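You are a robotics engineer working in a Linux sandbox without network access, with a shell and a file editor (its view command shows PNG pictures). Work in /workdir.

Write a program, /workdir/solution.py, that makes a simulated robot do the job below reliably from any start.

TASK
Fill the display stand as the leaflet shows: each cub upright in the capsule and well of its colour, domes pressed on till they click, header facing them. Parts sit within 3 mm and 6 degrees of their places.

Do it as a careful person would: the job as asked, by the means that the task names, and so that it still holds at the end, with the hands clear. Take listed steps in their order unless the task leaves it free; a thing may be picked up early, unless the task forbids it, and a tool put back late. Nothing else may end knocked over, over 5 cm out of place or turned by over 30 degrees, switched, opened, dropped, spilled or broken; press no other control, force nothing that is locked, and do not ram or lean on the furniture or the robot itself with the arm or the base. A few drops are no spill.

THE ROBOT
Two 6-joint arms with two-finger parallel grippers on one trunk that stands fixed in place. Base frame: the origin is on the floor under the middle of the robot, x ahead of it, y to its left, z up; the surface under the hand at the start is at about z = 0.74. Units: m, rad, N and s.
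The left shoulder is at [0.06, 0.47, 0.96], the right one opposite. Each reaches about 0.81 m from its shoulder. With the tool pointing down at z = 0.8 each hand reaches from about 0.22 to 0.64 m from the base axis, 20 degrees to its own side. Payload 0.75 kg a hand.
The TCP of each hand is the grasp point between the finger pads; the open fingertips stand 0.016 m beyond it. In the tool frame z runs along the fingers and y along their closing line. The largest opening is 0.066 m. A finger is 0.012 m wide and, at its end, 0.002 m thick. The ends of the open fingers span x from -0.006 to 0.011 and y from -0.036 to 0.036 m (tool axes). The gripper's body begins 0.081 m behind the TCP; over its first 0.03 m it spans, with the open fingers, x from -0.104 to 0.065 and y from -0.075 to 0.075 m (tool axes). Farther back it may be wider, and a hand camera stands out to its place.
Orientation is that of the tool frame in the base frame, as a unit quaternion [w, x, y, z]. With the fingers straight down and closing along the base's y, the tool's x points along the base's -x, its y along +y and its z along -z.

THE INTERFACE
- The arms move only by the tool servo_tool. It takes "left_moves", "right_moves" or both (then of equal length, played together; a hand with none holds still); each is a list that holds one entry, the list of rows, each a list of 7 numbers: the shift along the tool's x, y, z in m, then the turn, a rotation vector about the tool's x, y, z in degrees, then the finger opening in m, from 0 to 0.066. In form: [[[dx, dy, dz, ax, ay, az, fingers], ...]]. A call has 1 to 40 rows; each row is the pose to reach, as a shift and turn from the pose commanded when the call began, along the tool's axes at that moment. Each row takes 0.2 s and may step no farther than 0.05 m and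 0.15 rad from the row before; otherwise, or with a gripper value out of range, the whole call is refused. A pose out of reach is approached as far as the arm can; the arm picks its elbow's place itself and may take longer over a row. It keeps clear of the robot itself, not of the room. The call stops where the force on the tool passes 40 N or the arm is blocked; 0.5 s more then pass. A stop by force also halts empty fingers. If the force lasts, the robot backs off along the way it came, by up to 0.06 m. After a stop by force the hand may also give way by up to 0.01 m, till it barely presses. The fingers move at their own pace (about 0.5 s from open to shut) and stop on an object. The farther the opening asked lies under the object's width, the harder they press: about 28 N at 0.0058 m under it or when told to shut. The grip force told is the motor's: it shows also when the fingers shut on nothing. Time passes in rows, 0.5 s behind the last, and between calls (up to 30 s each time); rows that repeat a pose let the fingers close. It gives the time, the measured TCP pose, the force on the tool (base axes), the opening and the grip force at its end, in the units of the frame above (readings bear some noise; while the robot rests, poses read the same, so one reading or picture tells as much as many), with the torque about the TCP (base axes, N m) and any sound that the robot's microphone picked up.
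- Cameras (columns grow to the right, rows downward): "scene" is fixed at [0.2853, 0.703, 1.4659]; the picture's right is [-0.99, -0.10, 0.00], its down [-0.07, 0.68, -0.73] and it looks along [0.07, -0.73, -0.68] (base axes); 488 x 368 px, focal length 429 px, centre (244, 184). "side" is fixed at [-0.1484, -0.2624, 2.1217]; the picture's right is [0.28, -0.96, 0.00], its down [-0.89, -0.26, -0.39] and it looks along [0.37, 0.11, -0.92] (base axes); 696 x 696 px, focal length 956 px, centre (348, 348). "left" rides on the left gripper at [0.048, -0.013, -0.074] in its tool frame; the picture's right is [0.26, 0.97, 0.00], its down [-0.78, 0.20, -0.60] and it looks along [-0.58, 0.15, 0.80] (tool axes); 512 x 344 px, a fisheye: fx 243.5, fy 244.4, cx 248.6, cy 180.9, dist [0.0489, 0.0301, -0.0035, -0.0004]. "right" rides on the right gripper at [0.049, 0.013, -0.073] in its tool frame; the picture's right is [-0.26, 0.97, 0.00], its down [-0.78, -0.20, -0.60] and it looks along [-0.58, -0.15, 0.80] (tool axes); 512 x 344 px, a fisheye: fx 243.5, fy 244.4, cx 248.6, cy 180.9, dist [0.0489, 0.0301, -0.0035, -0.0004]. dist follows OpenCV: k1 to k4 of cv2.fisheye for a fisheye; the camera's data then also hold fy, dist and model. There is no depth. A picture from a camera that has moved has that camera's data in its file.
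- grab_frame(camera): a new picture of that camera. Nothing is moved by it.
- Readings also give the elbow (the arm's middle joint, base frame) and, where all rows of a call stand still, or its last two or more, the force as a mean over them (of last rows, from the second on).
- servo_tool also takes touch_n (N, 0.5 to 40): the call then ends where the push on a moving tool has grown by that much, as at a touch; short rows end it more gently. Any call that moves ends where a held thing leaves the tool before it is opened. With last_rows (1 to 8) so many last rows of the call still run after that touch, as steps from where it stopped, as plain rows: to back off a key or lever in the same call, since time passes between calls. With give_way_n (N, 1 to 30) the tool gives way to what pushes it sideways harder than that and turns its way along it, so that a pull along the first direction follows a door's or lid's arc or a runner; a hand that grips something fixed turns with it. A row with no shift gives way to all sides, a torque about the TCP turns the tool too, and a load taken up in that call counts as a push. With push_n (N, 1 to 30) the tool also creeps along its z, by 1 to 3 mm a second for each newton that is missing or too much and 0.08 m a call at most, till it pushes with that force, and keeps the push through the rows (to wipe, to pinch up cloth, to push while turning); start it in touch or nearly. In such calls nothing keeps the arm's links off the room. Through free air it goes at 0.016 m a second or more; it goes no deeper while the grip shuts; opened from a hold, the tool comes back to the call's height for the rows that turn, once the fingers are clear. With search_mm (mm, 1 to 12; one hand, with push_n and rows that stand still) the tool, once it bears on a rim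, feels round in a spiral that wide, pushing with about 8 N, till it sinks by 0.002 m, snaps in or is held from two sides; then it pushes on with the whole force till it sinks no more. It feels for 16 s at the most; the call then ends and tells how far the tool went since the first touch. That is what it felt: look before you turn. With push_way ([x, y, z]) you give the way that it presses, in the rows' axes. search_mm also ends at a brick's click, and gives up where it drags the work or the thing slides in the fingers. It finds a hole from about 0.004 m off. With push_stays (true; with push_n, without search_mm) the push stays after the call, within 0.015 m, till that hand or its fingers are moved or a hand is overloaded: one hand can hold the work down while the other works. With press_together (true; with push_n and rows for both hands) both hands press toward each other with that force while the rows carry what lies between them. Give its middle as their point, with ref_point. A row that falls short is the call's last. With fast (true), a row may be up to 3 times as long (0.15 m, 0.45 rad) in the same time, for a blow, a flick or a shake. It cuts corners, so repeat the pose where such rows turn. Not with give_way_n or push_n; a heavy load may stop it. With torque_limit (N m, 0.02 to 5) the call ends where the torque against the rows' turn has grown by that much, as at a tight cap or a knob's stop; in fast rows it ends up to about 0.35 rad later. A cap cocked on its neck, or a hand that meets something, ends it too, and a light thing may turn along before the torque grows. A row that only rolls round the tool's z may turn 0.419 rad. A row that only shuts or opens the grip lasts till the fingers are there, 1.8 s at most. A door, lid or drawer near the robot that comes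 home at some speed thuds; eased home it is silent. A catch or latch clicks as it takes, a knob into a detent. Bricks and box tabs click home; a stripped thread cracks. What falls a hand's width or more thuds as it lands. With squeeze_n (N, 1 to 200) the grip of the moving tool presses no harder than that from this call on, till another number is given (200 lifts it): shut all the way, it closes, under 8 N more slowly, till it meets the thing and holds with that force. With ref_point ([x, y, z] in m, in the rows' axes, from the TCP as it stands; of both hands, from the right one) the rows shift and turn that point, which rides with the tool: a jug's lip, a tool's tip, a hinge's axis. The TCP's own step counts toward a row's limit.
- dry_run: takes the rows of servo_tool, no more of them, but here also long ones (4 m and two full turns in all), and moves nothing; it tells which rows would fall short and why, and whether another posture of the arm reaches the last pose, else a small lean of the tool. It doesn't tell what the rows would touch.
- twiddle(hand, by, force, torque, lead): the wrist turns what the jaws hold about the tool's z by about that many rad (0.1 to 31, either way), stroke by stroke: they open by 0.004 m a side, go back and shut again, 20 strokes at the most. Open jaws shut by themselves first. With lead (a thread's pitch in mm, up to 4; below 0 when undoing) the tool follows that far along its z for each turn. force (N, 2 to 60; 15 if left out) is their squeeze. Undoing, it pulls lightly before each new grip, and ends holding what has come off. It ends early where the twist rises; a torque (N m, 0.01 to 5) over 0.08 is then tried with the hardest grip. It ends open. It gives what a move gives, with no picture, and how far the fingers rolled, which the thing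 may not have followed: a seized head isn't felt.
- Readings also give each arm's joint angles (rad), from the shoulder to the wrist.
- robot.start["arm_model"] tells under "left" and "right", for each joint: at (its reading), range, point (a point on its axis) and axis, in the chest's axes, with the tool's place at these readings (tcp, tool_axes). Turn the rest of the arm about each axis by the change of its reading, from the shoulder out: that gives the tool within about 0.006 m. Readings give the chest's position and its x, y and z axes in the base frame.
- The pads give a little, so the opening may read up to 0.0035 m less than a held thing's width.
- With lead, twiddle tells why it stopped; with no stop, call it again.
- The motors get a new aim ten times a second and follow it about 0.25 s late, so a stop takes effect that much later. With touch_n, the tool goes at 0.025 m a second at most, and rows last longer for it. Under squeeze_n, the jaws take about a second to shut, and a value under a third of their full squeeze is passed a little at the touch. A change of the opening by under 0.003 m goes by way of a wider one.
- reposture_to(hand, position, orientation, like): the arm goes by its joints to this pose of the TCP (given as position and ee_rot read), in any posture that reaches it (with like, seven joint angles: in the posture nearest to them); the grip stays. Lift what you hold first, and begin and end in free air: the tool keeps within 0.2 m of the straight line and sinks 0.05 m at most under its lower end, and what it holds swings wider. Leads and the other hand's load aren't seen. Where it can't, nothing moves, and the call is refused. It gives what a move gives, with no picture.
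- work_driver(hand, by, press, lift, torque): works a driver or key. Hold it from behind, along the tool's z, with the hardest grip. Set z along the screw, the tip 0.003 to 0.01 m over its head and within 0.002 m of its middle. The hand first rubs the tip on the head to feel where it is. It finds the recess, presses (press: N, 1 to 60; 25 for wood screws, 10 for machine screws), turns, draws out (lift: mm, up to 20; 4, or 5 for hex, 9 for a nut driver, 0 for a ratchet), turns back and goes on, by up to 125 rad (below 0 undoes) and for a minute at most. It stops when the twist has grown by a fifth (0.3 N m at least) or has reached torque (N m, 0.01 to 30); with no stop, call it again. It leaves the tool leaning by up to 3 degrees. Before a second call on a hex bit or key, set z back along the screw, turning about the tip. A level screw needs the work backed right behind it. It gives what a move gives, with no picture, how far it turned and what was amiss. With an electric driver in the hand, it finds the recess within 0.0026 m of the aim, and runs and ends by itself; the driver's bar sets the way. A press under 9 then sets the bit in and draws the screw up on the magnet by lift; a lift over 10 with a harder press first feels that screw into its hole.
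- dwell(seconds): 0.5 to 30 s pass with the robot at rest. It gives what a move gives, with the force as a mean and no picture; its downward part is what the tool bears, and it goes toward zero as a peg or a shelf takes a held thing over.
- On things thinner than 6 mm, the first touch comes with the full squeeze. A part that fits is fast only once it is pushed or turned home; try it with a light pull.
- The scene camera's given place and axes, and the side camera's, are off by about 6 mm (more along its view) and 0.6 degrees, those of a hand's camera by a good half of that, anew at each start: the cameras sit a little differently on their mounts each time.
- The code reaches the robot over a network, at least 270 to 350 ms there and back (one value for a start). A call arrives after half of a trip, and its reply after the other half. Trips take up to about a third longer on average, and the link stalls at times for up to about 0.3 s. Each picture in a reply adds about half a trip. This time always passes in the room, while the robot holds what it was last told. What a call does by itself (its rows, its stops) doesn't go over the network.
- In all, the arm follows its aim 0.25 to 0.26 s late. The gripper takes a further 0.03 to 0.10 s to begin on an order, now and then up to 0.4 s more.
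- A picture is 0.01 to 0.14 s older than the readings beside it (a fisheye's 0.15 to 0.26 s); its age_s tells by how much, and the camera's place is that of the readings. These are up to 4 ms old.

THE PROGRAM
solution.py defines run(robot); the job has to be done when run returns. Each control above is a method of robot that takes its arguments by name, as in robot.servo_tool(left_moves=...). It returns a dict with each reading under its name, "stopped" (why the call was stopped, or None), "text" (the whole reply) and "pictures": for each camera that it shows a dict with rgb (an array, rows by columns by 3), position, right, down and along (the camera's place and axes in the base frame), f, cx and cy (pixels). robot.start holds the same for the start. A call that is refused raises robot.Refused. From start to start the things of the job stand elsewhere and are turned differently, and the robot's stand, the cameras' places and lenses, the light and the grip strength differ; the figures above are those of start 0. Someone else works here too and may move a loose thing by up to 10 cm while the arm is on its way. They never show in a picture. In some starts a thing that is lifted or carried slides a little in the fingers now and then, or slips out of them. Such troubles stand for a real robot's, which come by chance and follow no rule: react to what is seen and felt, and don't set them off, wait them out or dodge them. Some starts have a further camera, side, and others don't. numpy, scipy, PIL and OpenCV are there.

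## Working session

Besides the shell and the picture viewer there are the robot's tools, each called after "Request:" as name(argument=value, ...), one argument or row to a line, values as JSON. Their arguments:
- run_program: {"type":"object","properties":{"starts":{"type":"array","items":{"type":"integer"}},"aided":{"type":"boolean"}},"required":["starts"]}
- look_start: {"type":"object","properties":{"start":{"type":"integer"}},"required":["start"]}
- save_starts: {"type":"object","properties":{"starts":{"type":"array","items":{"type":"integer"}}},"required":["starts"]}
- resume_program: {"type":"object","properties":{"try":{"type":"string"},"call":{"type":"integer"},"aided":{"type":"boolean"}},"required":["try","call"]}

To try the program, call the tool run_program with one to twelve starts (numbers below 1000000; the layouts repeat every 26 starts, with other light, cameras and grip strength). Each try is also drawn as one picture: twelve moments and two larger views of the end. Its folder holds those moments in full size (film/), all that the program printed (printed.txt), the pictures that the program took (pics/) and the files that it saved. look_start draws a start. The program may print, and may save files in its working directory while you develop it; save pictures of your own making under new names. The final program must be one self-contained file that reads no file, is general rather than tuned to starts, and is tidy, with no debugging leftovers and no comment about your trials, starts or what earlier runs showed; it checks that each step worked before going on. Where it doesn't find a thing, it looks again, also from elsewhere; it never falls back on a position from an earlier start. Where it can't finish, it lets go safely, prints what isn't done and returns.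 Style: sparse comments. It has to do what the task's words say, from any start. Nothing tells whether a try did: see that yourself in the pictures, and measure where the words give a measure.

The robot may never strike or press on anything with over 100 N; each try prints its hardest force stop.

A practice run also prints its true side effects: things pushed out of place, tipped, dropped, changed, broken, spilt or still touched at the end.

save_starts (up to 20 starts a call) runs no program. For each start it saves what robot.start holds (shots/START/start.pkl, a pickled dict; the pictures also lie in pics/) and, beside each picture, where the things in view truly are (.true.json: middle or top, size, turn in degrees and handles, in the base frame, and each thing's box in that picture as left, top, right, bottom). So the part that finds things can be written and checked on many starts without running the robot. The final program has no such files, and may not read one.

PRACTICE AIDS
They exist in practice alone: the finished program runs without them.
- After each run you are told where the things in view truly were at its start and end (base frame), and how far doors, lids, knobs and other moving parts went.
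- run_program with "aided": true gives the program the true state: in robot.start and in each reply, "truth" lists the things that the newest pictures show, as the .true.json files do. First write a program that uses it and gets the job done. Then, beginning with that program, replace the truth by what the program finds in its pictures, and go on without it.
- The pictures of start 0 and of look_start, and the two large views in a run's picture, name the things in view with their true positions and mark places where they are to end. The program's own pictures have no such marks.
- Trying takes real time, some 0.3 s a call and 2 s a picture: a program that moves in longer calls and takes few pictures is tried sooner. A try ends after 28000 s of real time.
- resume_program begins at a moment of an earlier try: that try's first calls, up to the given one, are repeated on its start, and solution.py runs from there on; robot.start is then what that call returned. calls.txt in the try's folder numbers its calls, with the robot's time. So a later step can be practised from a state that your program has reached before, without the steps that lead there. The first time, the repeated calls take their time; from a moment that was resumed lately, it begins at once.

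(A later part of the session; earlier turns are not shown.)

```bash
cd /workdir && cat src/i_job.py
```

```text
# ---------------------------------------------------------------- the job

# Hand poses for looking over the table, mirrored for the right arm: x, y, z, heading and lean in degrees.
SURVEY = [(0.26, 0.50, 1.03, 0, 0), (0.40, 0.48, 1.05, 10, 5), (0.54, 0.40, 1.07, -20, 20), (0.46, 0.30, 1.04, -95, 10),
          (0.44, 0.10, 1.07, -15, 20), (0.36, 0.12, 1.04, -130, 0), (0.24, 0.08, 1.0, 0, 0), (0.28, 0.22, 1.0, -60, 20),
          (0.30, 0.10, 1.02, 45, 0)]
# The least and the most that the fingers read when they hold a part.
GAPS = {"insert": (0.048, 0.057), "cup": (0.04, 0.052), "cub": (0.014, 0.029), "dome": (0.042, 0.053), "card": (0.0006, 0.012)}
# How far a mounted part may be measured from its place: mm sideways and in height, degrees of tilt and of turn.
# A cub's turn is set right once its capsule is closed, and the dome is then judged by the cub inside.
ALLOWED = {"insert": (1.8, 2.5, 3, 1.2), "cup": (2, 2.5, 4, 360), "cub": (2.5, 7, 7, 28), "dome": (3, 7, 7, 4),
           "card": (7, 5, 8, 3)}
# The height over its seat at which a part is lined up, and within how many degrees of tilt and of turn.
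LINE_UP = {"insert": (0.012, 1.5, 0.6), "cup": (0.013, 3, 360), "cub": (0.009, 2.5, 2), "dome": (0.015, 2.5, 360),
           "card": (0.038, 1.2, 0.6)}
# How many mm a lowered part may be beside and above its seat when it is let go. The card need only be in its slots.
LET_GO = {"insert": (2, 3), "cup": (3, 4), "cub": (2.3, 4), "dome": (3.5, 7), "card": (3.5, 26.5)}
MOST_SURVEYS = 12
# The opening with which the fingers still fit into a cup.
WITHIN_LIP = 0.0285
# Squeeze in N. A round part that slips would shoot from fingers that press hard; a cub even as they open.
FIRM, GENTLE, LOOSE = 200, 8, 1.5


class Job:
    def __init__(self, robot):
        self.robot, self.scene, self.observer, self.surveys, self.doubtful = robot, Scene(), None, 0, []
        self.arms = [Arm(robot, side) for side in ("left", "right")]
        self.planner = Planner(self.arms, self.scene)
        for arm, other in itertools.permutations(self.arms):
            arm.other = other
            view = View(robot.start["pictures"][arm.side], arm)
            find_mount(arm, [view])
            arm.white = view.white

    def look(self, arm):
        return View(self.robot.grab_frame(camera=arm.side)["pictures"][arm.side], arm, arm.white)

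    def carrier(self, thing):
        return next((arm for arm in self.arms if arm.held is thing), None)

    def gripping(self, arm):
        return arm.held and GAPS[arm.held.kind][0] < arm.gap < GAPS[arm.held.kind][1]

    def check_grip(self, arm):
        if arm.held and not self.gripping(arm):
            raise Trouble(f"the {arm.held} is not in the {arm.side} hand")

    def travel(self, arm, goal, opening=OPEN):
        opening = 0 if arm.held else opening
        for _ in range(3):
            arrived = arm.follow(self.planner.route(arm, goal, opening), opening)
            if not arrived:
                arm.grip(None)
            self.check_grip(arm)
            if arrived or norm(arm.miss(goal)[0]) < 0.01:
                return
            arm.nudge(0.02 * UP)
        arm.failed.append(goal)
        raise Trouble(f"the {arm.side} arm was stopped on its way")

    def rise(self, arm, height=HOVER):
        start = arm.tcp
        arm.steer(shifted(start, 0.014 * UP))
        arm.steer(shifted(start, height * UP), turning=True)
        self.check_grip(arm)

    def park(self, arm):
        goal = self.planner.parking(arm)
        if norm(arm.tcp[:3, 3] - goal[:3, 3]) > 0.06:
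            self.travel(arm, goal)

    def survey(self):
        """Pictures of the whole table, each time from other places. The fixed camera sees behind the card."""
        if self.surveys == MOST_SURVEYS:
            raise Trouble("looking over the table again would not help")
        views, changes = [], NOISE[9 * self.surveys:] * (self.surveys > 0)
        self.surveys += 1
        for arm in self.arms:
            self.park(arm)
        for arm in self.arms:
            for (x, y, z, heading, lean), change in zip(SURVEY, changes):
                x, y = max(x + 0.015 * change[0], 0.3 if arm.held else 0.22), y + 0.04 * change[1]
                hand = pose((x, y * arm.sign, z), pointing((heading + 20 * change[2]) * arm.sign * DEG, lean * DEG))
                if not arm.held or self.planner.nearness(arm, hand) < 2:
                    self.travel(arm, hand)
                    views.append(self.look(arm))
            self.park(arm)
        return views + [View(self.robot.grab_frame(camera="scene")["pictures"]["scene"])]

    def explore(self):
        scene, views = self.scene, []
        for _ in range(3):
            views += self.survey()
            scene.find(views, [scene.stand, scene.insert])
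            calibrate(self.arms, views, [thing for thing in (scene.stand, scene.insert) if thing.T is not None])
            scene.edge = Chart(views).near_edge()
            scene.find(views, [thing for thing in scene.things if thing.T is None])
            if all(thing.T is not None for thing in (scene.stand, *scene.parts)):
                return
        if scene.stand.T is None:
            raise Trouble("the stand was not found")

    def look_around(self, point, arms):
        """Pictures of a place from three sides."""
        arm = min(arms, key=lambda arm: norm(arm.shoulder - point))
        self.park(arm.other)
        views, seen_along = [], [-UP]
        for _ in range(3):
            hand, _ = self.planner.vantage(arm, point, 0.3, lambda aims: sum(
                3 * np.exp(-(norm(aims - aim, axis=1) / 0.4) ** 2) for aim in seen_along[1:]) + 3 * (1 + aims[:, 2]))
            self.travel(arm, hand)
            views.append(self.look(arm))
            seen_along.append(hand[:3, :3] @ AIM)
        return views

    def take_stock(self):
        """Finds everything that lies loose anew."""
        loose = [thing for thing in self.scene.things if not thing.mounted and not self.carrier(thing)]
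        self.scene.find(self.survey(), loose)

    def search_for(self, thing):
        """Looks for a thing round its last place, then at its seat if it was lost there, then all over the table."""
        scene, seat = self.scene, self.scene.goal_of(thing)
        if thing.T is not None:
            point = np.r_[thing.middle()[:2], TABLE]
            views = self.look_around(point, self.arms)
            scene.find(views, [thing], point)
            if thing.T is None and not thing.absent and norm(point[:2] - seat[:2, 3]) < 0.05:
                thing.T = seat
                if not any(scene.see_loose(thing, view) for view in views):
                    thing.T = None
        for absent in (thing.absent, thing.absent, []):
            if thing.T is None:
                thing.absent = absent
                self.take_stock()
        if thing.T is None:
            raise Trouble(f"the {thing} was not found")

    def find_display(self, arm):
        """Looks for the stand round its last place."""
        scene = self.scene
        last, probe = scene.stand.T, Thing("insert" if scene.insert.mounted else "stand")
        chart = Chart(self.look_around(last[:3, 3], [arm]))
        _, T = chart.match(probe, norm(CELLS - last[:2, 3], axis=-1) < 0.13)
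        poses = [T @ pose((0, 0.0112, 0))] if scene.insert.mounted else turned(T, (0, 180))
        scene.move_display(max(poses, key=lambda T: sum(sight(view, stand_edges, T)[1] for view in chart.views)))
        if sum(scene.see_display(view, 20) for view in chart.views) < 2:
            scene.move_display(last)
            raise Trouble("the stand was not found")

    def look_across(self, arm, point, T, distances):
        """Takes a hand to where its camera looks at the long side of something that stands at T, its front if it can."""
        def dislike(aims):
            return 6 * (aims @ T[:3, 0]) ** 2 + (aims @ T[:3, 1] < 0) + ((aims[:, 2] + 0.64) / 0.2) ** 2

        choices = [self.planner.vantage(arm, point, distance, dislike) for distance in distances]
        self.travel(arm, choices[np.argmin([cost + k for k, (_, cost) in enumerate(choices)])][0])

    def face_card(self, arm):
        card = self.scene.card
        self.look_across(arm, card.middle(), card.T, (0.24, 0.3, 0.36))
        view = self.look(arm)
        if self.carrier(card):
            self.scene.see_held(self.carrier(card), view)
        return self.scene.see_card(view)

    def push(self, arm, thing, shift):
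        """Shifts the insert by its long side with the open fingers."""
        way, planned = unit(shift), thing.T
        hand = pose(planned[:3, 3] - (INSERT[1] + 0.011) * way + 0.019 * UP, pointing(np.arctan2(way[1], way[0]), -31 * DEG))
        self.travel(arm, shifted(hand, HOVER * UP))
        if not self.scene.see_loose(thing, self.look(arm)):
            self.search_for(thing)
        elif norm((thing.T - planned)[:3, 3]) < 0.015:
            hand = shifted(hand, (thing.T - planned)[:3, 3])
            arm.steer(shifted(hand, 0.016 * UP), turning=True)
            arm.descend(hand)
            arm.steer(shifted(hand, shift + 0.006 * way))
            self.rise(arm)
            thing.T = shifted(thing.T, shift)

    def prop_up(self, cub):
        """Nudges a cub that leans in its cup back onto its feet. True if it then stands in place."""
        (leg, back), scene = self.planner.prop_for(cub), self.scene
        arm, place = leg.arm, inv(scene.stand.T) @ leg.goal @ leg.hold
        self.make_room(arm)
        self.travel(arm, shifted(scene.stand.T @ place, back + HOVER * UP), 0.012)
        if not scene.see_display(self.look(arm), 12, cub):
            self.find_display(arm)
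            raise Trouble("the stand has moved")
        arm.steer(shifted(scene.stand.T @ place, back + 0.014 * UP), turning=True)
        scene.see_display(self.look(arm), 3, cub)
        arm.descend(shifted(scene.stand.T @ place, back))
        arm.descend(scene.stand.T @ place)
        self.rise(arm)
        arm.grip(PINCH["cub"][3])
        return self.in_place(cub, arm)

    def make_room(self, arm):
        if arm.held:
            self.hand_over(arm)
        self.park(arm.other)

    def plan(self, thing):
        """The next leg for a thing, once the card is out of its way."""
        card = self.scene.card
        if not self.carrier(card) and self.planner.behind_card(thing):
            self.pick(card, self.approach(card))
            self.park(self.carrier(card))
        return self.planner.next_leg(thing, self.scene.goal_of(thing))

    def approach(self, thing):
        """Plans a leg and hovers over the thing until the picture bears the plan out, closely at the edge of reach.
        None if a nudge has put it in place instead."""
        missed = 0
        for closely in (0.002, 0.004, 0.008, 0.018, 0.018):
            if thing.T is None:
                self.search_for(thing)
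            if self.scene.in_cup(thing) and 12 * DEG < tilt_of(thing.T) < 42 * DEG and self.prop_up(thing):
                return None
            leg = self.plan(thing)
            arm, planned = leg.arm, thing.T
            self.make_room(arm)
            shift = self.planner.push_for(thing, leg) if thing.kind == "insert" else None
            if shift is not None:
                self.push(arm, thing, shift)
                continue
            if leg.cost > IMPOSSIBLE:
                raise Trouble(f"no hand can get at the {thing}")
            seen = thing.kind != "card" or self.face_card(arm)
            if seen:
                self.travel(arm, shifted(thing.T @ leg.hold, HOVER * UP), PINCH[thing.kind][3])
                seen = thing.kind == "card" or self.scene.see_loose(thing, self.look(arm))
            if not seen:
                thing.absent += [thing.middle()] * (missed > 0)
                missed += 1
                self.search_for(thing)
                continue
            strained = arm.slack(shifted(thing.T @ leg.hold, HOVER * UP)) < -1
            if norm(apart(thing.T, planned) * (1, 1, 1, 0.1, 0.1, 0.1)) < (closely if strained else 0.018):
                return leg
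        raise Trouble(f"the {thing} could not be made out")

    def take(self, arm, thing):
        arm.grip(0, squeeze_n=FIRM if thing.kind in LONG else GENTLE)
        thing.in_hand, thing.mounted, thing.absent, arm.held = inv(arm.tcp) @ thing.T, False, [], thing
        if thing.kind in LONG:
            thing.in_hand = squared(thing.in_hand)
        elif thing.kind == "dome":
            thing.in_hand[1, 3] = 0
        thing.T = arm.tcp @ thing.in_hand

    def pick(self, thing, leg):
        arm, scene, in_cup = leg.arm, self.scene, self.scene.in_cup(thing)
        arm.steer(shifted(thing.T @ leg.hold, 0.014 * UP), turning=True)
        view = self.look(arm)
        if thing.kind != "card" and not scene.see_loose(thing, view, True):
            raise Trouble(f"the {thing} went out of sight")
        if in_cup:
            arm.grip(WITHIN_LIP)
        if arm.descend(thing.T @ leg.hold) > 0.009:
            arm.failed.append(arm.tcp)
            self.rise(arm)
            raise Trouble(f"the hand met something over the {thing}")
        foot = thing.T[:3, 3]
        self.take(arm, thing)
        if not self.gripping(arm) or thing.kind == "dome" and arm.gap < PINCH["dome"][2] - 0.0035:
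            arm.failed.append(arm.tcp)
            self.release(arm, in_cup)
            raise Trouble(f"the fingers got no good hold of the {thing}")
        if thing.kind == "card":
            # Pinched askew, the card swings square to the fingers and would push its holder along.
            arm.steer(shifted(arm.tcp, (foot - thing.T[:3, 3]) * (1, 1, 0) + 0.006 * UP))
        self.rise(arm)
        view = self.look(arm)
        if thing.kind != "card":
            scene.see_held(arm, view)
        if in_cup and not self.in_place(scene.matching("cup", thing), arm):
            raise Trouble(f"the {thing} has upset its cup")

    def hand_over(self, giver):
        """Passes the card to the other hand in the air."""
        taker, card = giver.other, giver.held
        for _ in range(3):
            self.park(taker)
            spot, hold = self.planner.passing(giver, self.scene.goal_of(card))
            self.travel(giver, spot @ inv(card.in_hand))
            if not self.face_card(taker):
                raise Trouble("the card could not be made out")
            if tilt_of(card.T) < 6 * DEG:
                break
        hand, given = card.T @ hold, card.in_hand
        self.travel(taker, hand @ STAND_OFF, PINCH["card"][3])
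        taker.steer(hand @ pose(-0.02 * UP), turning=True)
        taker.steer(hand)
        self.take(taker, card)
        leaving = giver if self.gripping(taker) else taker
        leaving.held, card.in_hand = None, card.in_hand if leaving is giver else given
        leaving.grip(PINCH["card"][3])
        leaving.steer(leaving.tcp @ STAND_OFF)
        self.park(leaving)
        if leaving is taker:
            raise Trouble(f"the {taker.side} hand missed the card")

    def release(self, arm, cramped=False):
        """Lets go and lifts the hand. Inside a cup's lip, the fingers may open only a little."""
        thing, arm.held = arm.held, None
        if thing.kind == "cub":
            arm.grip(0, squeeze_n=LOOSE)
        if cramped:
            arm.grip(max(arm.gap + 0.0032, 0.0255))
            arm.steer(shifted(arm.tcp, 0.009 * UP))
        arm.grip(PINCH[thing.kind][3])
        self.rise(arm, HOVER - 0.009 * cramped)

    def set_down(self, arm, goal):
        """Puts the held thing on the table."""
        self.park(arm.other)
        self.travel(arm, shifted(goal @ inv(arm.held.in_hand), HOVER * UP))
        self.scene.see_held(arm, self.look(arm))
        arm.steer(shifted(goal @ inv(arm.held.in_hand), 0.012 * UP), turning=True)
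        if arm.descend(shifted(goal @ inv(arm.held.in_hand), -0.005 * UP), 1) > 0.018:
            arm.bumped = True
            raise Trouble(f"the {arm.held} met something over the table")
        self.check_grip(arm)
        self.release(arm)

    def see_both(self, arm, doubt=2.5):
        """Measures the held part and the display. False if the display isn't there.
        The insert hides most of the display from its own hand's camera, and that camera sees the card edge on."""
        thing, scene = arm.held, self.scene
        self.check_grip(arm)
        own = self.look(arm)
        if thing is not scene.card:
            scene.see_held(arm, own)
        if not self.observer:
            return scene.see_display(own, doubt, thing)
        across = self.look(self.observer)
        if thing is scene.insert:
            scene.register(across, [thing])
        if (thing is scene.insert or doubt > 5) and not scene.see_display(across, doubt):
            return False
        scene.see_display(own, max(doubt, 4), thing)
        if thing is scene.card:
            if not scene.register(across, scene.display):
                return False
            if not scene.see_held(arm, across):
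                raise Trouble("the card could not be made out in the hand")
        if scene.see_against_display(thing, [own, across], prior((4, 0.7, 4), (0.7, 2, 0.7), arm.tcp[:3, :3])):
            thing.in_hand = inv(arm.tcp) @ thing.T
        return True

    def holding(self, arm, place, height):
        """The hand's pose that holds its part at a height over a place on the stand."""
        return shifted(self.scene.stand.T @ place @ inv(arm.held.in_hand), height * UP)

    def bring_over(self, arm, place):
        """Carries the held part over its place. The other hand's camera watches a long part."""
        thing, stand = arm.held, self.scene.stand
        self.observer = arm.other if thing.kind in LONG else None
        for found_anew in (False, True):
            self.park(arm.other)
            self.travel(arm, self.holding(arm, place, 0.08 if self.observer else HOVER))
            if self.observer:
                self.look_across(self.observer, stand.T[:3, 3] + thing.height / 2 * UP, stand.T, (0.3, 0.36, 0.42))
            if self.see_both(arm, 12) and (found_anew or self.scene.ends_fit(self.look(self.observer or arm))):
                return
            self.find_display(self.observer or arm)
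        raise Trouble("the stand could not be made out")

    def line_up(self, arm, place):
        """Steers the held part by sight until it is square over its place."""
        height, most_tilt, most_turn = LINE_UP[arm.held.kind]
        for leeway in (1, 1, 1.3, 1.6, 2, 2):
            arm.glide(self.holding(arm, place, height), 3)
            if not self.see_both(arm):
                raise Trouble("the stand went out of sight")
            shift, rotation = arm.miss(self.holding(arm, place, height))
            if max(norm(shift[:2]) / 0.001, norm(rotation[:2]) / DEG / most_tilt, abs(rotation[2]) / DEG / most_turn) < leeway:
                return

    def lower(self, arm, place):
        """Lowers the held part into its place. False if it sticks.
        Where one end of a long part is held up, it tries once more towards the other end."""
        thing = arm.held
        ends, (most_beside, most_above) = np.outer((-1, 1), (thing.sizes[0, 2], 0, 0)), LET_GO[thing.kind]
        height = 0.02 if thing.kind == "card" else -0.003
        arm.sink(self.holding(arm, place, height))
        for again in (thing.kind in LONG, False):
            self.see_both(arm)
            off = 1000 * (apply(inv(self.scene.stand.T @ place) @ thing.T, ends) - ends)
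            if norm(off[:, :2], axis=1).max() < most_beside and off[:, 2].max() < most_above:
                return thing.kind != "card" or self.slide_home(arm)
            if not again:
                return False
            aside = np.clip(0.0004 * (off[0, 2] - off[1, 2]), -0.002, 0.002)
            arm.descend(self.holding(arm, place @ pose((aside, 0, 0)), height), 1)

    def slide_home(self, arm):
        """Pushed, the card would wedge. Between eased fingers it slides down its slots; if not, it is gripped again."""
        card = arm.held
        arm.grip(0.008)
        error = self.check(card, arm)
        note("slid", error)
        if error is None or error[1] < ALLOWED["card"][1]:
            return True
        self.take(arm, card)
        return False

    def put_in(self, arm, place):
        """Lines the held part up over its seat, lowers it and lets go."""
        thing, clicks = arm.held, arm.clicks
        height = LINE_UP[thing.kind][0]
        self.bring_over(arm, place)
        arm.glide(self.holding(arm, place, height + 0.012))
        if thing.kind in ROUND:
            arm.grip(0, squeeze_n=FIRM)
        self.see_both(arm, 4)
        for _ in range(4):
            self.line_up(arm, place)
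            sag = arm.sag
            if self.lower(arm, place) or arm.clicks > clicks:
                break
            arm.steer(shifted(arm.tcp, (self.holding(arm, place, height) - arm.tcp)[2, 3] * UP))
        else:
            arm.failed.append(self.holding(arm, place, 0))
            raise Trouble(f"the {thing} would not go into its seat")
        if thing.kind == "dome":
            for _ in range(6):
                if arm.clicks == clicks:
                    arm.bear_down(5)
            arm.unload(sag)
            if arm.clicks == clicks:
                raise Trouble(f"the {thing} did not click")
            self.turn_capsule(arm)
        self.release(arm, thing.kind == "cub")

    def check(self, thing, arm):
        """Looks at a seated part, or through a dome at its cub, and returns how far that is off its place."""
        scene, views = self.scene, [self.look(camera) for camera in (arm, self.observer) if camera]
        scene.see_display(views[0], 3, thing)
        if thing.kind != "dome":
            thing.mounted = thing.kind == "cup"
            return scene.error_of(thing, views)
        cub = scene.matching("cub", thing)
        error, cub.T = scene.error_of(cub, views), scene.goal_of(cub)
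        return error

    def looks_down(self, arm, thing):
        """Only a steep view shows how a cub is turned."""
        return unit((arm.tcp @ arm.mount)[:3, 3] - thing.middle())[2] > np.cos(40 * DEG)

    def swivel(self, arm, degrees):
        """Turns the closed capsule in its well."""
        goal = turned(arm.held.T, np.clip(degrees, -20, 20)) @ inv(arm.held.in_hand)
        arm.steer(shifted(goal, 0.0015 * UP), turning=True)
        arm.descend(goal)

    def turn_capsule(self, arm):
        """The click may jolt the cub round. Turns it back to the front, if the hand's camera sees it well enough."""
        for _ in range(3 * self.looks_down(arm, arm.held)):
            error = self.check(arm.held, arm)
            note("capsule", arm.held, error)
            if error is None or abs(error[3]) < 1.5:
                return
            self.swivel(arm, -error[3])

    def inspect(self, thing, arm):
        """Checks a part that has been let go, a cub from above."""
        if thing.kind in ("cub", "dome") and not self.looks_down(arm, thing):
            self.travel(arm, self.planner.vantage(arm, thing.middle(), 0.15, lambda aims: 30 * (1 + aims[:, 2]))[0])
            self.scene.see_display(self.look(arm), 12)
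        error = self.check(thing, arm)
        note("placed", thing, error if error is not None else np.zeros(1))
        return error

    def in_place(self, thing, arm):
        error = self.inspect(thing, arm)
        thing.mounted = error is not None and all(abs(error) < ALLOWED[thing.kind])
        if thing.mounted or error is None:
            thing.T = self.scene.goal_of(thing)
        return thing.mounted

    def true_up(self, dome, arm):
        """Checks a closed capsule, and turns it again while its cub does not face the front."""
        for again in (True, True, True, False):
            dome.mounted = True
            error = self.inspect(dome, arm)
            if error is None or abs(error[3]) < ALLOWED["dome"][3] or not again:
                break
            self.travel(arm, shifted(dome.T @ inv(dome.in_hand), HOVER * UP), PINCH["dome"][3])
            if not self.scene.see_display(self.look(arm), 12, dome):
                break
            arm.steer(shifted(dome.T @ inv(dome.in_hand), 0.014 * UP), turning=True)
            self.scene.see_display(self.look(arm), 3, dome)
            arm.descend(dome.T @ inv(dome.in_hand))
            self.take(arm, dome)
            self.swivel(arm, -error[3])
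            self.release(arm)
        if error is None or any(abs(error) > ALLOWED["dome"]):
            self.doubtful.append(self.scene.matching("cub", dome))

    def recover(self):
        """After trouble, sets down what a hand still holds and lifts the hands clear. After a bump, looks round."""
        for arm in self.arms:
            thing = arm.held
            if thing and not self.gripping(arm):
                arm.held = None
                self.rise(arm)
                self.search_for(thing)
            elif thing and thing.lowest(thing.T) < TABLE + 0.08:
                self.rise(arm, 0.02)
        if any(arm.bumped for arm in self.arms):
            self.take_stock()
        for arm in self.arms:
            arm.bumped = False
            if arm.held and arm.held.kind != "card":
                self.set_down(arm, self.planner.spot_for(arm))

    def fetch_card(self):
        """Gets the card into a hand that can mount it and returns that arm."""
        card, planner = self.scene.card, self.planner
        if not self.carrier(card):
            self.pick(card, self.approach(card))
        goal = self.scene.goal_of(card)
        enough = planner.ends(card, goal, planner.blocks(card)).min() + 10
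        for _ in range(3):
            if planner.effort_at(self.carrier(card), goal) < enough:
                return self.carrier(card)
            self.hand_over(self.carrier(card))
        raise Trouble("no hand can bring the card to its slot")

    def fetch(self, thing):
        """Gets a part into a hand that can mount it and returns that arm and the place, or moves the part nearer."""
        if thing is self.scene.card:
            return self.fetch_card(), self.scene.place_of(thing)
        leg = self.approach(thing)
        if leg:
            place = inv(self.scene.stand.T) @ leg.goal
            self.pick(thing, leg)
            if norm((place - self.scene.place_of(thing))[:3, 3]) < 1e-6:
                return leg.arm, place
            self.set_down(leg.arm, leg.goal)
        return None, None

    def mount(self, thing):
        """Brings a part to its place, by way of the table where need be, and tries again after trouble.
        Parts that the filled display would hem in are moved out first."""
        hemmed_in = [part for part in self.scene.parts if self.planner.hemmed_in(part)]
        for _ in range(8):
            try:
                self.recover()
                while hemmed_in:
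                    self.fetch(hemmed_in.pop())
                if thing.kind == "cub" and not self.scene.matching("cup", thing).mounted:
                    self.mount(self.scene.matching("cup", thing))
                arm, place = self.fetch(thing)
                if arm:
                    self.put_in(arm, place)
                    if thing.kind == "dome":
                        self.true_up(thing, arm)
                    elif not self.in_place(thing, arm):
                        print(f"the {thing} does not sit right")
            except Trouble as trouble:
                print(trouble)
            if thing.mounted:
                return
            if thing.T is None:
                break
        raise Trouble(f"the {thing} could not be put in place")

    def fill(self):
        self.explore()
        for part in self.scene.parts:
            self.mount(part)

    def stow_card(self):
        """Where the job is given up with the card in hand, its slots are the safest place for it."""
        if self.carrier(self.scene.card) and self.scene.before(self.scene.card):
            self.mount(self.scene.card)

    def finish(self):
        """Empties the hands and takes them clear of the work."""
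        self.recover()
        for arm in sorted(self.arms, key=lambda arm: arm is not self.observer):
            if arm.held:
                slot = shifted(self.scene.holder.T, 0.006 * UP)
                self.set_down(arm, slot if self.planner.effort_at(arm, slot) < HOPELESS else self.planner.spot_for(arm))
            self.park(arm)


def run(robot):
    job = Job(robot)
    for step in (job.fill, job.stow_card, job.finish, job.finish, job.finish):
        try:
            step()
        except (Trouble, robot.Refused) as trouble:
            print(trouble)
    missing = [str(part) for part in job.scene.parts if not part.mounted or part in job.doubtful]
    print("not done: " + ", ".join(missing) if missing else "done")
```

```bash
cd /workdir && cat src/b_arm.py src/d_fit.py; cat exp/hooks.py exp/e11.py
```

```text
# ---------------------------------------------------------------- arms

UPPER_ARM, ELBOW_BEND = np.hypot(0.3, 0.05955), np.arctan2(0.05955, 0.3)
FOREARM, HAND = 0.3, 0.1998
OPEN = 0.066
# The joints' working limits, and how far they may be passed in need.
JOINT_LOW = np.array([-2.0, -1.6, 0.72, -1.9, 0.3, -2.95])
JOINT_HIGH = np.array([2.0, 1.16, 2.8, 1.9, 2.1, 2.95])
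RESERVE = np.array([0.09, 0.09, 0.09, 0.09, 0.06, 0.03])
STIFFNESS = np.array([43, 265, 227, 10, 37, 10])
RUN_UP = np.array([0.9, 3, 1.5, 0, 0, 0]) * DEG
NOISE = np.random.default_rng(0).normal(size=(500, 6))


def by_rows(*stations):
    """Poses along straight lines through stations, a slow row apart."""
    rows = [stations[0]]
    for start, end in zip(stations, stations[1:]):
        way = untwist(inv(start) @ end)
        count = int(np.ceil(max(norm(way[:3]), 0.2 * norm(way[3:])) / 0.008))
        rows += [start @ twist(way * (k + 1) / count) for k in range(count)]
    return rows


class Arm:
    """One arm. True joint angles are the motors' plus an offset; the left ones are mirrored to share one model."""

    def __init__(self, robot, side):
        self.robot, self.side, self.sign = robot, side, 1 if side == "left" else -1
        start = robot.start
        self.mirror = np.array([-self.sign, 1, 1, -self.sign, 1, -self.sign])
        self.shoulder = np.round(np.add(start["chest position"], start["arm_model"][side]["point"][1]), 3)
        self.stops = (np.delete(start["arm_model"][side]["range"], 2, 0) + (0.01, -0.01)).T
        self.offset, self.opening, self.held, self.other = np.zeros(6), OPEN, None, None
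        self.clicks, self.bumped, self.failed, self.lags = 0, False, [], []
        self.read(start)
        self.anchor()
        self.mount = self.given_mount = inv(self.command) @ camera_pose(start["pictures"][side])

    def fk(self, q):
        swing, lift, bend, roll, pitch, spin = np.moveaxis(q, -1, 0)
        upper, fore = rz(swing) @ ry(lift + ELBOW_BEND), rz(swing) @ ry(lift + bend)
        rot = fore @ rz(roll) @ ry(pitch) @ rz(spin)
        return pose(self.shoulder + upper[..., 2] * UPPER_ARM + fore[..., 2] * FOREARM + rot[..., 2] * HAND, rot)

    def ik(self, T):
        """Joint angles for one pose or many; the arm is stretched towards those out of reach."""
        w = T[..., :3, 3] - T[..., :3, 2] * HAND - self.shoulder
        far = np.clip(norm(w, axis=-1), 0.02, UPPER_ARM + FOREARM - 1e-9)
        swing = np.arctan2(w[..., 1], w[..., 0])
        lift = np.arctan2(np.hypot(w[..., 0], w[..., 1]), w[..., 2])
        lift = lift - np.arccos((UPPER_ARM ** 2 + far ** 2 - FOREARM ** 2) / (2 * UPPER_ARM * far))
        bend = np.pi - np.arccos((UPPER_ARM ** 2 + FOREARM ** 2 - far ** 2) / (2 * UPPER_ARM * FOREARM))
        m = np.swapaxes(rz(swing) @ ry(lift + bend), -1, -2) @ T[..., :3, :3]
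        return np.stack([swing, lift - ELBOW_BEND, bend + ELBOW_BEND, np.arctan2(m[..., 1, 2], m[..., 0, 2]),
                         np.arccos(np.clip(m[..., 2, 2], -1, 1)), np.arctan2(m[..., 2, 1], -m[..., 2, 0])], -1)

    def jacobian(self, q):
        return np.array([self.fk(q + 1e-5 * e)[:3, 3] - self.fk(q)[:3, 3] for e in np.eye(6)]).T / 1e-5

    def slack(self, T):
        """How far the joints are from their working limits at a pose; -1 where one has used up its reserve."""
        motor = self.ik(T) - self.offset
        slack = np.minimum(motor - JOINT_LOW, JOINT_HIGH - motor)
        return (slack / np.where(slack < 0, RESERVE, RESERVE.max())).min(-1)

    def bearing(self, point):
        return np.arctan2(point[..., 1] - self.shoulder[1], point[..., 0] - self.shoulder[0])

    def read(self, reply):
        """Takes over the readings; the finer position reading refines the coarse joint readings."""
        q = np.delete(reply[self.side + "_joint angles"], 2) * self.mirror
        J, rest = self.jacobian(q), reply[self.side + "_position"] - self.fk(q)[:3, 3]
        self.motor = q + J.T @ np.linalg.solve(J @ J.T + 0.002 * np.eye(3), rest)
        self.reply, self.gap = reply, reply[self.side + "_finger_gap"]
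        if self.held:
            self.held.T = self.tcp @ self.held.in_hand
        self.clicks += "snap" in str(reply.get("heard"))
        self.bumped |= any(word in str(reply.get("stopped")) for word in ("force", "blocked"))

    def anchor(self):
        """At the start and after a stop, the robot's command is the measured pose."""
        self.command, self.play = self.fk(self.motor), np.zeros(6)

    @property
    def tcp(self):
        return self.fk(self.motor + self.offset)

    def as_read(self, T):
        return self.fk(self.ik(T) - self.offset)

    @property
    def tip(self):
        """The point that is steered, in the tool's frame: the foot of what the hand holds."""
        return self.held.in_hand[:, 3] if self.held else np.eye(4)[3]

    @property
    def sag(self):
        """The middle of each joint's band, as it shows while the hand is in free air."""
        return self.ik(self.command) - self.motor - self.play * self.band / 2

    @property
    def band(self):
        """Friction: a joint stands still while its command moves within a band of this width."""
        return np.array([0.57, 3.5 * self.polar(self.tcp)[0], 0.75, 0.15, 0.15, 0.5]) * DEG

    def send(self, commands, opening=None, **options):
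        """Plays commanded poses as rows. False if the robot stopped or fell short on the way."""
        self.opening = self.opening if opening is None else float(np.clip(opening, 0, OPEN))
        commands, before, aims = list(commands), self.motor, self.ik(np.array([self.command, *commands]))
        while commands:
            rows, last = [], np.zeros(6)
            while len(rows) < min(40, len(commands)) and norm(last[3:]) < 2.4:
                k = len(rows)
                x = untwist(inv(self.command) @ commands[k])
                if norm(x[:3] - last[:3]) > 0.048 or norm(x[3:] - last[3:]) > 0.145:
                    commands.insert(k, self.command @ twist((x + last) / 2))
                    continue
                rows.append([*x[:3].tolist(), *np.degrees(x[3:]).tolist(), self.opening])
                last = x
            self.read(self.robot.servo_tool(**{self.side + "_moves": [rows]}, **options))
            self.command, commands = commands[len(rows) - 1], commands[len(rows):]
            if self.reply["stopped"]:
                self.other.read(self.reply)
                self.other.anchor()
            if self.reply["stopped"] or "out of reach" in self.reply["text"]:
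                self.anchor()
                return False
        self.track_play(np.diff(aims, axis=0), self.motor - before)
        return True

    def track_play(self, steps, moved):
        """Keeps where each joint's command lies in its band, from -1 to 1."""
        half, net = self.band / 2, steps.sum(0)
        slid = (np.abs(moved) > 0.15 * DEG) & (moved * net > 0)
        seen = np.where(slid, np.sign(moved), np.clip(self.play + (net - moved) / half, -1, 1))
        for step in steps:
            self.play = np.clip(self.play + step / half, -1, 1)
        self.play = np.where(np.abs(steps).sum(0) < np.abs(net) + 0.1 * DEG, seen, self.play)

    def polar(self, T):
        """A pose as the wrist's distance and bearing from the shoulder, height, relative heading, lean and roll."""
        wrist = T[:3, 3] - T[:3, 2] * HAND
        heading, roll = np.arctan2(-T[0, 1], T[1, 1]), np.arcsin(T[2, 1])
        lean, spin = np.arctan2(-T[2, 0], -T[2, 2]), self.ik(T)[5]
        return np.array([norm((wrist - self.shoulder)[:2]), self.bearing(wrist), T[2, 3],
                         wrap(heading - self.bearing(wrist) + spin) - spin, lean, roll])

    def from_polar(self, polar):
        far, bearing, z, heading, lean, roll = np.moveaxis(polar, -1, 0)
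        rot = rz(bearing + heading) @ rx(roll) @ pointing(0.0, lean)
        p = self.shoulder + far[..., None] * rz(bearing)[..., 0] + rot[..., 2] * HAND
        p[..., 2] = z
        return pose(p, rot)

    def sweep(self, stations, step=0.035):
        """Poses through polar stations, a row apart, easing in and out."""
        stations = np.array(stations)
        s = np.linspace(0, len(stations) - 1, 20 * len(stations))
        fine = np.array([np.interp(s, range(len(stations)), column) for column in stations.T]).T
        poses = self.from_polar(fine)
        change = np.maximum(norm(np.diff(poses[:, :3, 3], axis=0), axis=1),
                            0.2 * norm(np.diff(poses[:, :3, :3], axis=0), axis=(1, 2)))
        along = np.r_[0, np.cumsum(change + 1e-9)]
        s = np.linspace(0, 1, int(1.3 * along[-1] / step) + 3)[1:]
        s = (0.6 * s * s * (3 - 2 * s) + 0.4 * s) * along[-1]
        return self.from_polar(np.array([np.interp(s, along, column) for column in fine.T]).T)

    def follow(self, poses, opening=None):
        """Follows a path through free air as far as the joints allow. False if the hand doesn't arrive."""
        self.lags, angles = [], np.clip(self.ik(poses) - self.offset, *self.stops)
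        if not self.send(self.fk(np.r_[angles, angles[-1:]]), opening):
            return False
        if norm(self.miss(poses[-1])[0]) > 0.03:
            self.anchor()
            return False
        return True

    def nudge(self, shift):
        """Shifts the command, in base axes."""
        last = shifted(self.command, shift)
        return self.send(by_rows(self.command, last)[1:] + [last] * 2)

    def miss(self, goal):
        """The shift and the turn that would take the hand to a pose."""
        goal, here = self.as_read(goal), self.fk(self.motor)
        return (goal - here)[:3] @ self.tip, turn_vector(goal[:3, :3] @ here[:3, :3].T)

    def command_for(self, wanted, rot):
        """The command with given axes that, for all the doubt about the friction, best shifts the hand as wanted."""
        gaps = np.array([1 - self.play, -1 - self.play])[:, None] * self.band / 2
        upper, lower = gaps + NOISE[:32].reshape(2, 16, 6) * (0.2 * np.abs(gaps) + 0.03 * DEG)
        command = pose(self.command[:3] @ self.tip - rot @ self.tip[:3], rot)
        aim, shift = self.ik(self.command), wanted
        for spread in (0.006, 0.002, 0.0007, 0.0002):
            shifts = shift + spread * NOISE[:, :3] * (np.arange(len(NOISE)) > 0)[:, None]
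            step = (self.ik(shifted(command, shifts)) - aim)[:, None]
            moved = np.maximum(step - upper, 0) + np.minimum(step - lower, 0)
            reached = (self.fk(self.motor + moved) - self.fk(self.motor))[..., :3, :] @ self.tip
            cost = ((reached - wanted) ** 2 @ (1, 1, 0.4)).mean(1) + 0.002 * ((shifts - wanted) ** 2).sum(1)
            shift = shifts[cost.argmin()]
        return shifted(command, shift)

    def steer(self, goal, turning=False):
        """Takes the hand straight to a pose or, without turning, to its position."""
        wanted, rot = self.miss(goal)[0], self.command[:3, :3]
        if turning:
            move = self.ik(goal) - self.offset - self.motor
            slack = (np.clip(move / (0.2 * DEG), -1, 1) - self.play) * self.band / 2
            rot = self.fk(self.ik(self.command) + move + slack)[:3, :3]
        last = self.command_for(wanted, rot)
        first = self.command_for(0.003 * unit(wanted), self.command[:3, :3]) if norm(wanted) > 0.007 else last
        return self.send(by_rows(first, last) + [last] * 3)

    def glide(self, goal, tries=1):
        """Comes down on a pose, each time by the same run-up, so that the joints lag alike and that can be allowed for.
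        From there the hand goes on down straight."""
        for _ in range(tries):
            ways = np.r_[1, np.sign(self.ik(shifted(goal, -0.001 * UP)) - self.ik(goal))[1:3], 0, 0, 0]
            lag = np.mean(self.lags[-3:], 0) if self.lags else self.sag + ways * self.band / 2
            q = self.ik(goal) - self.offset + lag
            aim, slack = self.fk(q), self.fk(self.ik(self.command) - (ways + self.play * ways ** 2) * self.band / 2)
            back = shifted(aim, apply(self.fk(q - ways * RUN_UP) - aim, -HAND * UP) + 0.012 * UP)
            rows = by_rows(slack, shifted(slack, 0.008 * UP), back, shifted(aim, 0.008 * UP), aim)
            if not self.send(rows + [aim] * 2):
                self.failed.append(goal)
                raise Trouble(f"the {self.side} arm was stopped over the {self.held}'s seat")
            self.lags.append(q - self.motor)
            if norm(self.miss(goal)[0] * (1, 1, 0.3)) < 0.0008:
                return

    def bear_down(self, force):
        """Adds to the downward push of a hand that rests on something, without pushing it sideways."""
        J = self.jacobian(self.motor)
        return self.nudge(-force * (J / STIFFNESS) @ J[2])

    def unload(self, sag):
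        """Takes back a push, so that the hand stays where it is when it lets go."""
        self.send([self.fk(self.motor + sag)] * 3)
        self.play = np.zeros(6)

    def descend(self, goal, tries=2):
        """Lowers the hand to a position or till it meets something. Returns how far above it the hand stays."""
        sag = self.sag
        for _ in range(tries):
            self.steer(goal)
            shift = self.miss(goal)[0]
            if shift[2] < -0.001:
                self.unload(sag)
            if norm(shift * (1, 1, 0.7)) < 0.001:
                break
        return -self.miss(goal)[0][2]

    def sink(self, goal):
        """After a glide, goes on down to a pose's height or till the hand meets something."""
        sag = self.sag
        self.nudge(self.miss(goal)[0][2] * UP)
        if self.miss(goal)[0][2] < -0.001:
            self.unload(sag)

    def grip(self, opening, **options):
        return self.send([self.command] * 3, opening, **options)


# ---------------------------------------------------------------- fitting shapes to edges

class Edge:
    """Model points where an image falls outwards, has a thin ridge, or steps either way."""

    def __init__(self, image, points, along, outward, kind="fall"):
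        self.image, self.points, self.kind = image, np.asarray(points, float), kind
        self.along, self.outward = (np.broadcast_to(v, self.points.shape) for v in (along, outward))

    def only(self, keep):
        return Edge(self.image, self.points[keep], self.along[keep], self.outward[keep], self.kind)

    def moved(self, T):
        return Edge(self.image, apply(T, self.points), self.along @ T[:3, :3].T, self.outward @ T[:3, :3].T, self.kind)

    def seen(self, lens, C):
        uv, ahead, out = (lens.project(apply(C, self.points + 1e-4 * d)) for d in (0, self.along, self.outward))
        normal = unit((ahead - uv)[:, ::-1] * (1, -1))
        return uv, normal * np.where(((out - uv) * normal).sum(1) < 0, -1, 1)[:, None]


def joined(edges):
    groups = {}
    for edge in edges:
        groups.setdefault((edge.image, edge.kind), []).append((edge.points, edge.along, edge.outward))
    return [Edge(image, *map(np.concatenate, zip(*parts)), kind) for (image, kind), parts in groups.items()]


def straight(image, a, b, outward, count, margin=0.08, kind="fall"):
    a, b = np.asarray(a, float), np.asarray(b, float)
    return Edge(image, a + np.linspace(margin, 1 - margin, count)[:, None] * (b - a), unit(b - a), outward, kind)


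def around(count):
    a = np.linspace(0, 2 * np.pi, count, endpoint=False)
    return np.c_[np.cos(a), np.sin(a), 0 * a]


def circle(image, centre, radius, count, kind="fall"):
    out = around(count)
    return Edge(image, centre + radius * out, np.cross(UP, out), out, kind)


def lathe(profile, count=72):
    return np.concatenate([r * around(count) + z * UP for r, z in profile])


def outline(image, cloud, eye, count, kind="fall"):
    """The silhouette of a convex cloud of points."""
    view = unit(cloud.mean(0) - eye)
    side = unit(np.cross(view, np.eye(3)[np.abs(view).argmin()]))
    out = around(count) @ np.array([side, np.cross(view, side), view])
    rays = cloud - eye
    points = cloud[((rays @ out.T) / (rays @ view)[:, None]).argmax(0)]
    along = np.cross(view, out)
    return Edge(image, points, along, unit(np.cross(along, points - eye)), kind)


def box_outline(image, boxes, eye, spacing, least, kind="fall"):
    """The silhouette of boxes, each given by two corners."""
    edges = []
    for box, along, (i, j) in itertools.product(boxes, range(3), np.ndindex(2, 2)):
        u, v = (along + 1) % 3, (along + 2) % 3
        out = np.zeros(3)
        out[[u, v]] = 2 * i - 1, 2 * j - 1
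        ends = box.copy()
        ends[:, u], ends[:, v] = box[i, u], box[j, v]
        if ((eye - ends[0]) * out > 0).sum() == 1:
            count = max(int(norm((ends[1] - ends[0]) / spacing)) + 1, least)
            edges.append(straight(image, *ends, out, count, 0.5 / count, kind))
    edge = joined(edges)[0]
    reach = (boxes[:, :, None] - eye) / (edge.points + 0.0003 * edge.outward - eye + 1e-12)
    return edge.only(~(reach.min(1).max(-1) < reach.max(1).min(-1)).any(0))


def lumps_outline(names, centres, radii, eye):
    """The silhouettes of each colour in a cluster of ellipsoids."""
    edges, origins = [], (eye - centres) / radii
    for name, centre, radius, e in zip(names, centres, radii, origins):
        side = unit(np.cross(e, np.eye(3)[np.abs(e).argmin()]))
        ring = around(int(8 + 2600 * radius.max())) @ np.array([side, np.cross(unit(e), side), e])
        ring = e / (e @ e) + np.sqrt(max(1 - 1 / (e @ e), 0)) * ring
        points, out = centre + radius * ring, unit(ring / radius)
        rays = (points + 0.0003 * out - eye)[:, None] / radii
        nearest = -(rays * origins).sum(-1) / (rays * rays).sum(-1)
        covered = (norm(origins + nearest[..., None] * rays, axis=-1) < 1) & ((nearest < 1) | (names == name))
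        if name:
            edges.append(Edge(name, points, np.cross(out, points - eye), out).only(~covered.any(1)))
    return joined(edges)


def response(view, edge, uv, normal, width):
    image = view.image(edge.image, 0.6 * width)
    inner, outer = (sample(image, uv + s * width * normal) for s in (-1.5, 1.5))
    if edge.kind == "ridge":
        return 2 * sample(image, uv) - inner - outer
    return inner - outer if edge.kind == "fall" else np.abs(inner - outer)


def trace(view, edges, C, reach, masked=True):
    """Finds the edges within reach pixels. Returns model points, found places, normals and how many were in view."""
    steps = np.arange(-reach - 2, reach + 2.01, 0.5)
    found, in_view = [], 0
    for edge in edges:
        uv, normal = edge.seen(view.lens, C)
        line = uv[:, None] + normal[:, None] * steps[:, None]
        profile = sample(view.image(edge.image), line, cv2.INTER_CUBIC)
        order = 2 if edge.kind == "ridge" else 1
        gain = -5 * ndimage.gaussian_filter1d(profile, 1.0 + order, axis=1, order=order, mode="nearest")
        gain = np.abs(gain) if edge.kind == "step" else gain
        k = (gain * np.exp(-0.5 * (steps / reach) ** 2))[:, 4:-4].argmax(1) + 4
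        a, b, c = (gain[np.arange(len(k)), k + d] for d in (-1, 0, 1))
        shift = steps[k] + 0.25 * np.clip((c - a) / np.maximum(2 * b - a - c, 1e-6), -2, 2)
        place = uv + normal * shift[:, None]
        clear = view.clear(uv) & view.clear(place) if masked else view.lens.inside(uv)
        good = clear & (b > 0.025) & (b > 0.93 * np.maximum(a, c))
        found.append((edge.points[good], place[good], normal[good]))
        in_view += clear.sum()
    return (*map(np.concatenate, zip(*found)), in_view)


def misses(lens, C, traced):
    points, place, normal = traced[:3]
    return ((lens.project(apply(C, points)) - place) * normal).sum(1)


def softened(miss, scale):
    """Residuals whose squares sum to a Cauchy loss, so that stray edges count little."""
    return np.sign(miss) * scale * np.sqrt(np.log1p((miss / scale) ** 2))


def solve(residuals, count, rounds=12):
    return least_squares(residuals, np.zeros(count), x_scale=0.01, method="lm",
                         max_nfev=rounds * (count + 1), xtol=1e-4, ftol=1e-4).x


def finger_edges(gap):
    corners = 0.001 * np.array([(-1.46, 0, 16.45), (8.27, 0, 16.35), (-21.42, 5.44, -40),
                                (8.27, 2.31, 16.35), (15.73, 17.52, -20)])
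    edges = []
    for side in (-1, 1):
        a, b, c, d, e = finger_points(corners, gap, side)
        edges += [straight("dark", a, a + 0.76 * (c - a), (-1, 0, 0), 16), straight("dark", a, b, UP, 7, 0.25),
                  straight("dark", d, d + 0.9 * (e - d), (0, side, 0), 14, 0.11)]
    return joined(edges)


def find_mount(arm, views):
    """Sets where the hand camera truly sits, from the fingertips in its pictures."""
    lens, C = views[0].lens, inv(arm.given_mount)
    shifts = 0.001 * np.array(list(itertools.product(range(-8, 9), range(-8, 9), range(-16, 17))))
    score = 0
    for edge in finger_edges(views[0].gap):
        uv = lens.project(apply(C, edge.points) - shifts[:, None])
        score += np.clip(response(views[0], edge, uv, edge.seen(lens, C)[1], 1.5), -0.3, 0.3).sum(1)
    x = np.r_[shifts[score.argmax()], 0, 0, 0]
    for reach in (4, 3, 2):
        traced = [trace(view, finger_edges(view.gap), inv(twist(x)) @ C, reach, False) for view in views]
        x = x + solve(lambda d: np.concatenate([softened(misses(lens, inv(twist(x + d)) @ C, t), reach / 5)
                                                for t in traced] + [(x + d) / 0.02]), 6)
    arm.mount = arm.given_mount @ twist(x)


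def search(view, shape, poses, span, plane=LEVEL):
    """Shifts each pose along two axes to where the shape's edges answer best. Returns them, the best first."""
    step = max(0.0015, span / 12)
    ticks = np.arange(-span, span + step / 2, step)
    shifts, to_camera, found = np.stack(np.meshgrid(ticks, ticks), -1).reshape(-1, 2) @ plane, inv(view.pose), []
    for T in poses:
        C, score = to_camera @ T, np.zeros(len(shifts))
        width = float(np.clip(np.round(1.6 * step * view.lens.focal[0] / norm(C[:3, 3])) / 2, 1, 4))
        for edge in shape(inv(C)[:3, 3]):
            uv = view.lens.project(apply(C, edge.points) + (shifts @ to_camera[:3, :3].T)[:, None])
            gain = np.clip(response(view, edge, uv, edge.seen(view.lens, C)[1], width), -0.15, 0.15)
            score += (gain * view.clear(uv)).sum(1)
        found.append((score.max(), shifted(T, shifts[score.argmax()])))
    return [T for _, T in sorted(found, key=lambda item: -item[0])]


def prior(shift, rotation, axes=np.eye(3)):
    """Weights for a pose that is expected within so many mm along, and degrees about, three axes."""
    return np.kron(np.eye(2), axes.T) / np.r_[0.001 * np.array(shift), DEG * np.array(rotation)][:, None]


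def fit(views, shapes, poses, weights, reaches=(5, 3, 2)):
    """Refines the poses of shapes on the edges, each held to its first pose by its weights. Views after the first may
    be a little off their places. Returns for each shape its pose, the share of its edges that fit, and those traced."""
    hub = pose(poses[0][:3, 3])
    weights = 0.7 * block_diag(*weights, *[prior((5, 5, 5), (1, 1, 1))] * (len(views) - 1))
    cameras, x = [inv(view.pose) for view in views], np.zeros(6 * (len(poses) + len(views) - 1))

    def sightings(x):
        x = x.reshape(-1, 6)
        slips = [np.eye(4)] + [hub @ twist(d) @ inv(hub) for d in x[len(poses):]]
        return [(view, shape, C @ slip @ displaced(T, d))
                for shape, T, d in zip(shapes, poses, x) for view, C, slip in zip(views, cameras, slips)]

    def all_misses(x):
        return [misses(view.lens, C, t) for (view, _, C), t in zip(sightings(x), traced)]

    for reach in reaches:
        traced = [trace(view, shape(inv(C)[:3, 3]), C, reach) for view, shape, C in sightings(x)]
        x = x + solve(lambda d: np.r_[softened(np.concatenate(all_misses(x + d)), reach / 4), weights @ (x + d)], len(x))
    counts = np.reshape([(np.exp(-miss ** 2).sum(), t[3]) for miss, t in zip(all_misses(x), traced)], (len(poses), -1, 2))
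    return [(displaced(T, d), hits / max(seen, 20), t)
            for T, d, (hits, seen), t in zip(poses, x.reshape(-1, 6), counts.sum(1), traced[::len(views)])]


import pickle,time,traceback,sys
LOG=[]
class Spy:
    def __init__(s,robot): s.robot=robot; s.Refused=robot.Refused; s.start=robot.start; s.n=0; s.truth=robot.start.get('truth'); s.t=0
    def __getattr__(s,name):
        def call(**k):
            if s.n>1400 or time.process_time()>900: raise RuntimeError('cap')
            o=getattr(s.robot,name)(**k); s.n+=1; s.t=o.get('time',s.t)
            if o.get('truth'): s.truth=o['truth']
            who=[f.name for f in traceback.extract_stack()[:-1] if f.name not in('send','nudge','<lambda>','look','run','<module>')][-3:]
            if name=='grab_frame':
                s.pic=o
                if k['camera']=='scene': LOG.append(dict(k='scene',n=s.n,pic=o['pictures']['scene'],truth=o.get('truth')))
            else:
                extra=[l for l in o['text'].split('\n') if not l.startswith(('time','left_','right_','chest'))]
                LOG.append(dict(k='call',n=s.n,name=name,who=who,opt={a:b for a,b in k.items() if 'moves' not in a},o={a:b for a,b in o.items() if a not in('pictures','truth')}))
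            return o
        return call
def _state(job): return [(t.kind,t.colour,None if t.T is None else t.T.copy(),t.mounted) for t in job.scene.things]
_look=Job.look
def look(self,arm):
    v=_look(self,arm); o=self.robot.pic
    LOG.append(dict(k='pic',n=self.robot.n,h=arm.side,cam=arm.side,q=arm.motor,off=arm.offset.copy(),tag=[f.name for f in traceback.extract_stack()[:-1] if f.name not in('<lambda>',)][-1],pic=o['pictures'][arm.side],g=arm.gap,truth=o.get('truth'),state=_state(self),held=self.scene.things.index(arm.held) if arm.held else None))
    v.n=self.robot.n
    return v
Job.look=look
_measure=Scene.measure
def measure(self,things,views,*a,**k):
    T0=things[0].T.copy(); r=_measure(self,things,views,*a,**k)
    LOG.append(dict(k='fit',n=getattr(views,"n",0),who=traceback.extract_stack()[-2].name,what=str(things[0]),i=self.things.index(things[0]),T0=T0,T=r[0],share=r[1],rest=r[2:]))
    return r
Scene.measure=measure
_steer=Arm.steer
def steer(self,goal,*a,**k):
    r=_steer(self,goal,*a,**k); d,w=self.miss(goal)
    LOG.append(dict(k='steer',n=self.robot.n,h=self.side,d=d,w=w,ok=r,gap=self.gap,who=traceback.extract_stack()[-2].name))
    return r
Arm.steer=steer
_glide=Arm.glide
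def glide(self,goal,*a):
    n=self.robot.n; _glide(self,goal,*a); d,w=self.miss(goal)
    LOG.append(dict(k='glide',n=self.robot.n,h=self.side,d=d,w=w,tries=self.robot.n-n,who=traceback.extract_stack()[-2].name,what=str(self.held)))
Arm.glide=glide
_sink=Arm.sink
def sink(self,goal):
    d0=self.miss(goal)[0]; _sink(self,goal); d,w=self.miss(goal)
    LOG.append(dict(k='sink',n=self.robot.n,h=self.side,d0=d0,d=d,w=w,what=str(self.held)))
Arm.sink=sink
np.set_printoptions(precision=1,suppress=True)
def note(*a): LOG.append(dict(k='note',text=' '.join(map(str,a))))
_print=print
def print(*a): note(*a); _print(*a)
def logged(main,robot):
    LOG.append(dict(k='start',start=robot.start)); t0=time.process_time(); spy=Spy(robot)
    try: main(spy)
    except Exception: print('\n'.join(l for l in traceback.format_exc().split('\n') if not l.startswith('    '))[-400:])
    finally:
        _print('calls',spy.n,'cpu %.0f'%(time.process_time()-t0),'t',spy.t,'MB',__import__('resource').getrusage(0).ru_maxrss//1024); b=pickle.dumps(LOG); [open('log.pkl'+('.%d'%k if k else ''),'wb').write(b[i:i+35000000]) for k,i in enumerate(range(0,len(b),35000000))]
_send=Arm.send
def send(self,*a,**k):
    before=self.motor; r=_send(self,*a,**k)
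    LOG.append(dict(k='send',n=self.robot.n,h=self.side,c=self.ik(self.command),q=self.motor,q0=before,ok=r,who=[f.name for f in traceback.extract_stack()[:-1]][-3:]))
    return r
Arm.send=send
_sad=Scene.see_against_display
def sad(self,thing,views,w):
    r=_sad(self,thing,views,w)
    for v in views:
        for t in (self.stand,thing):
            LOG.append(dict(k='fit',n=v.n,who='joint',what=str(t)+' J',i=self.things.index(t),T0=t.T,T=inv(v.correction)@t.T,share=float(r),rest=()))
    return r
Scene.see_against_display=sad
_run=run
def run(robot): logged(_run,robot)
```

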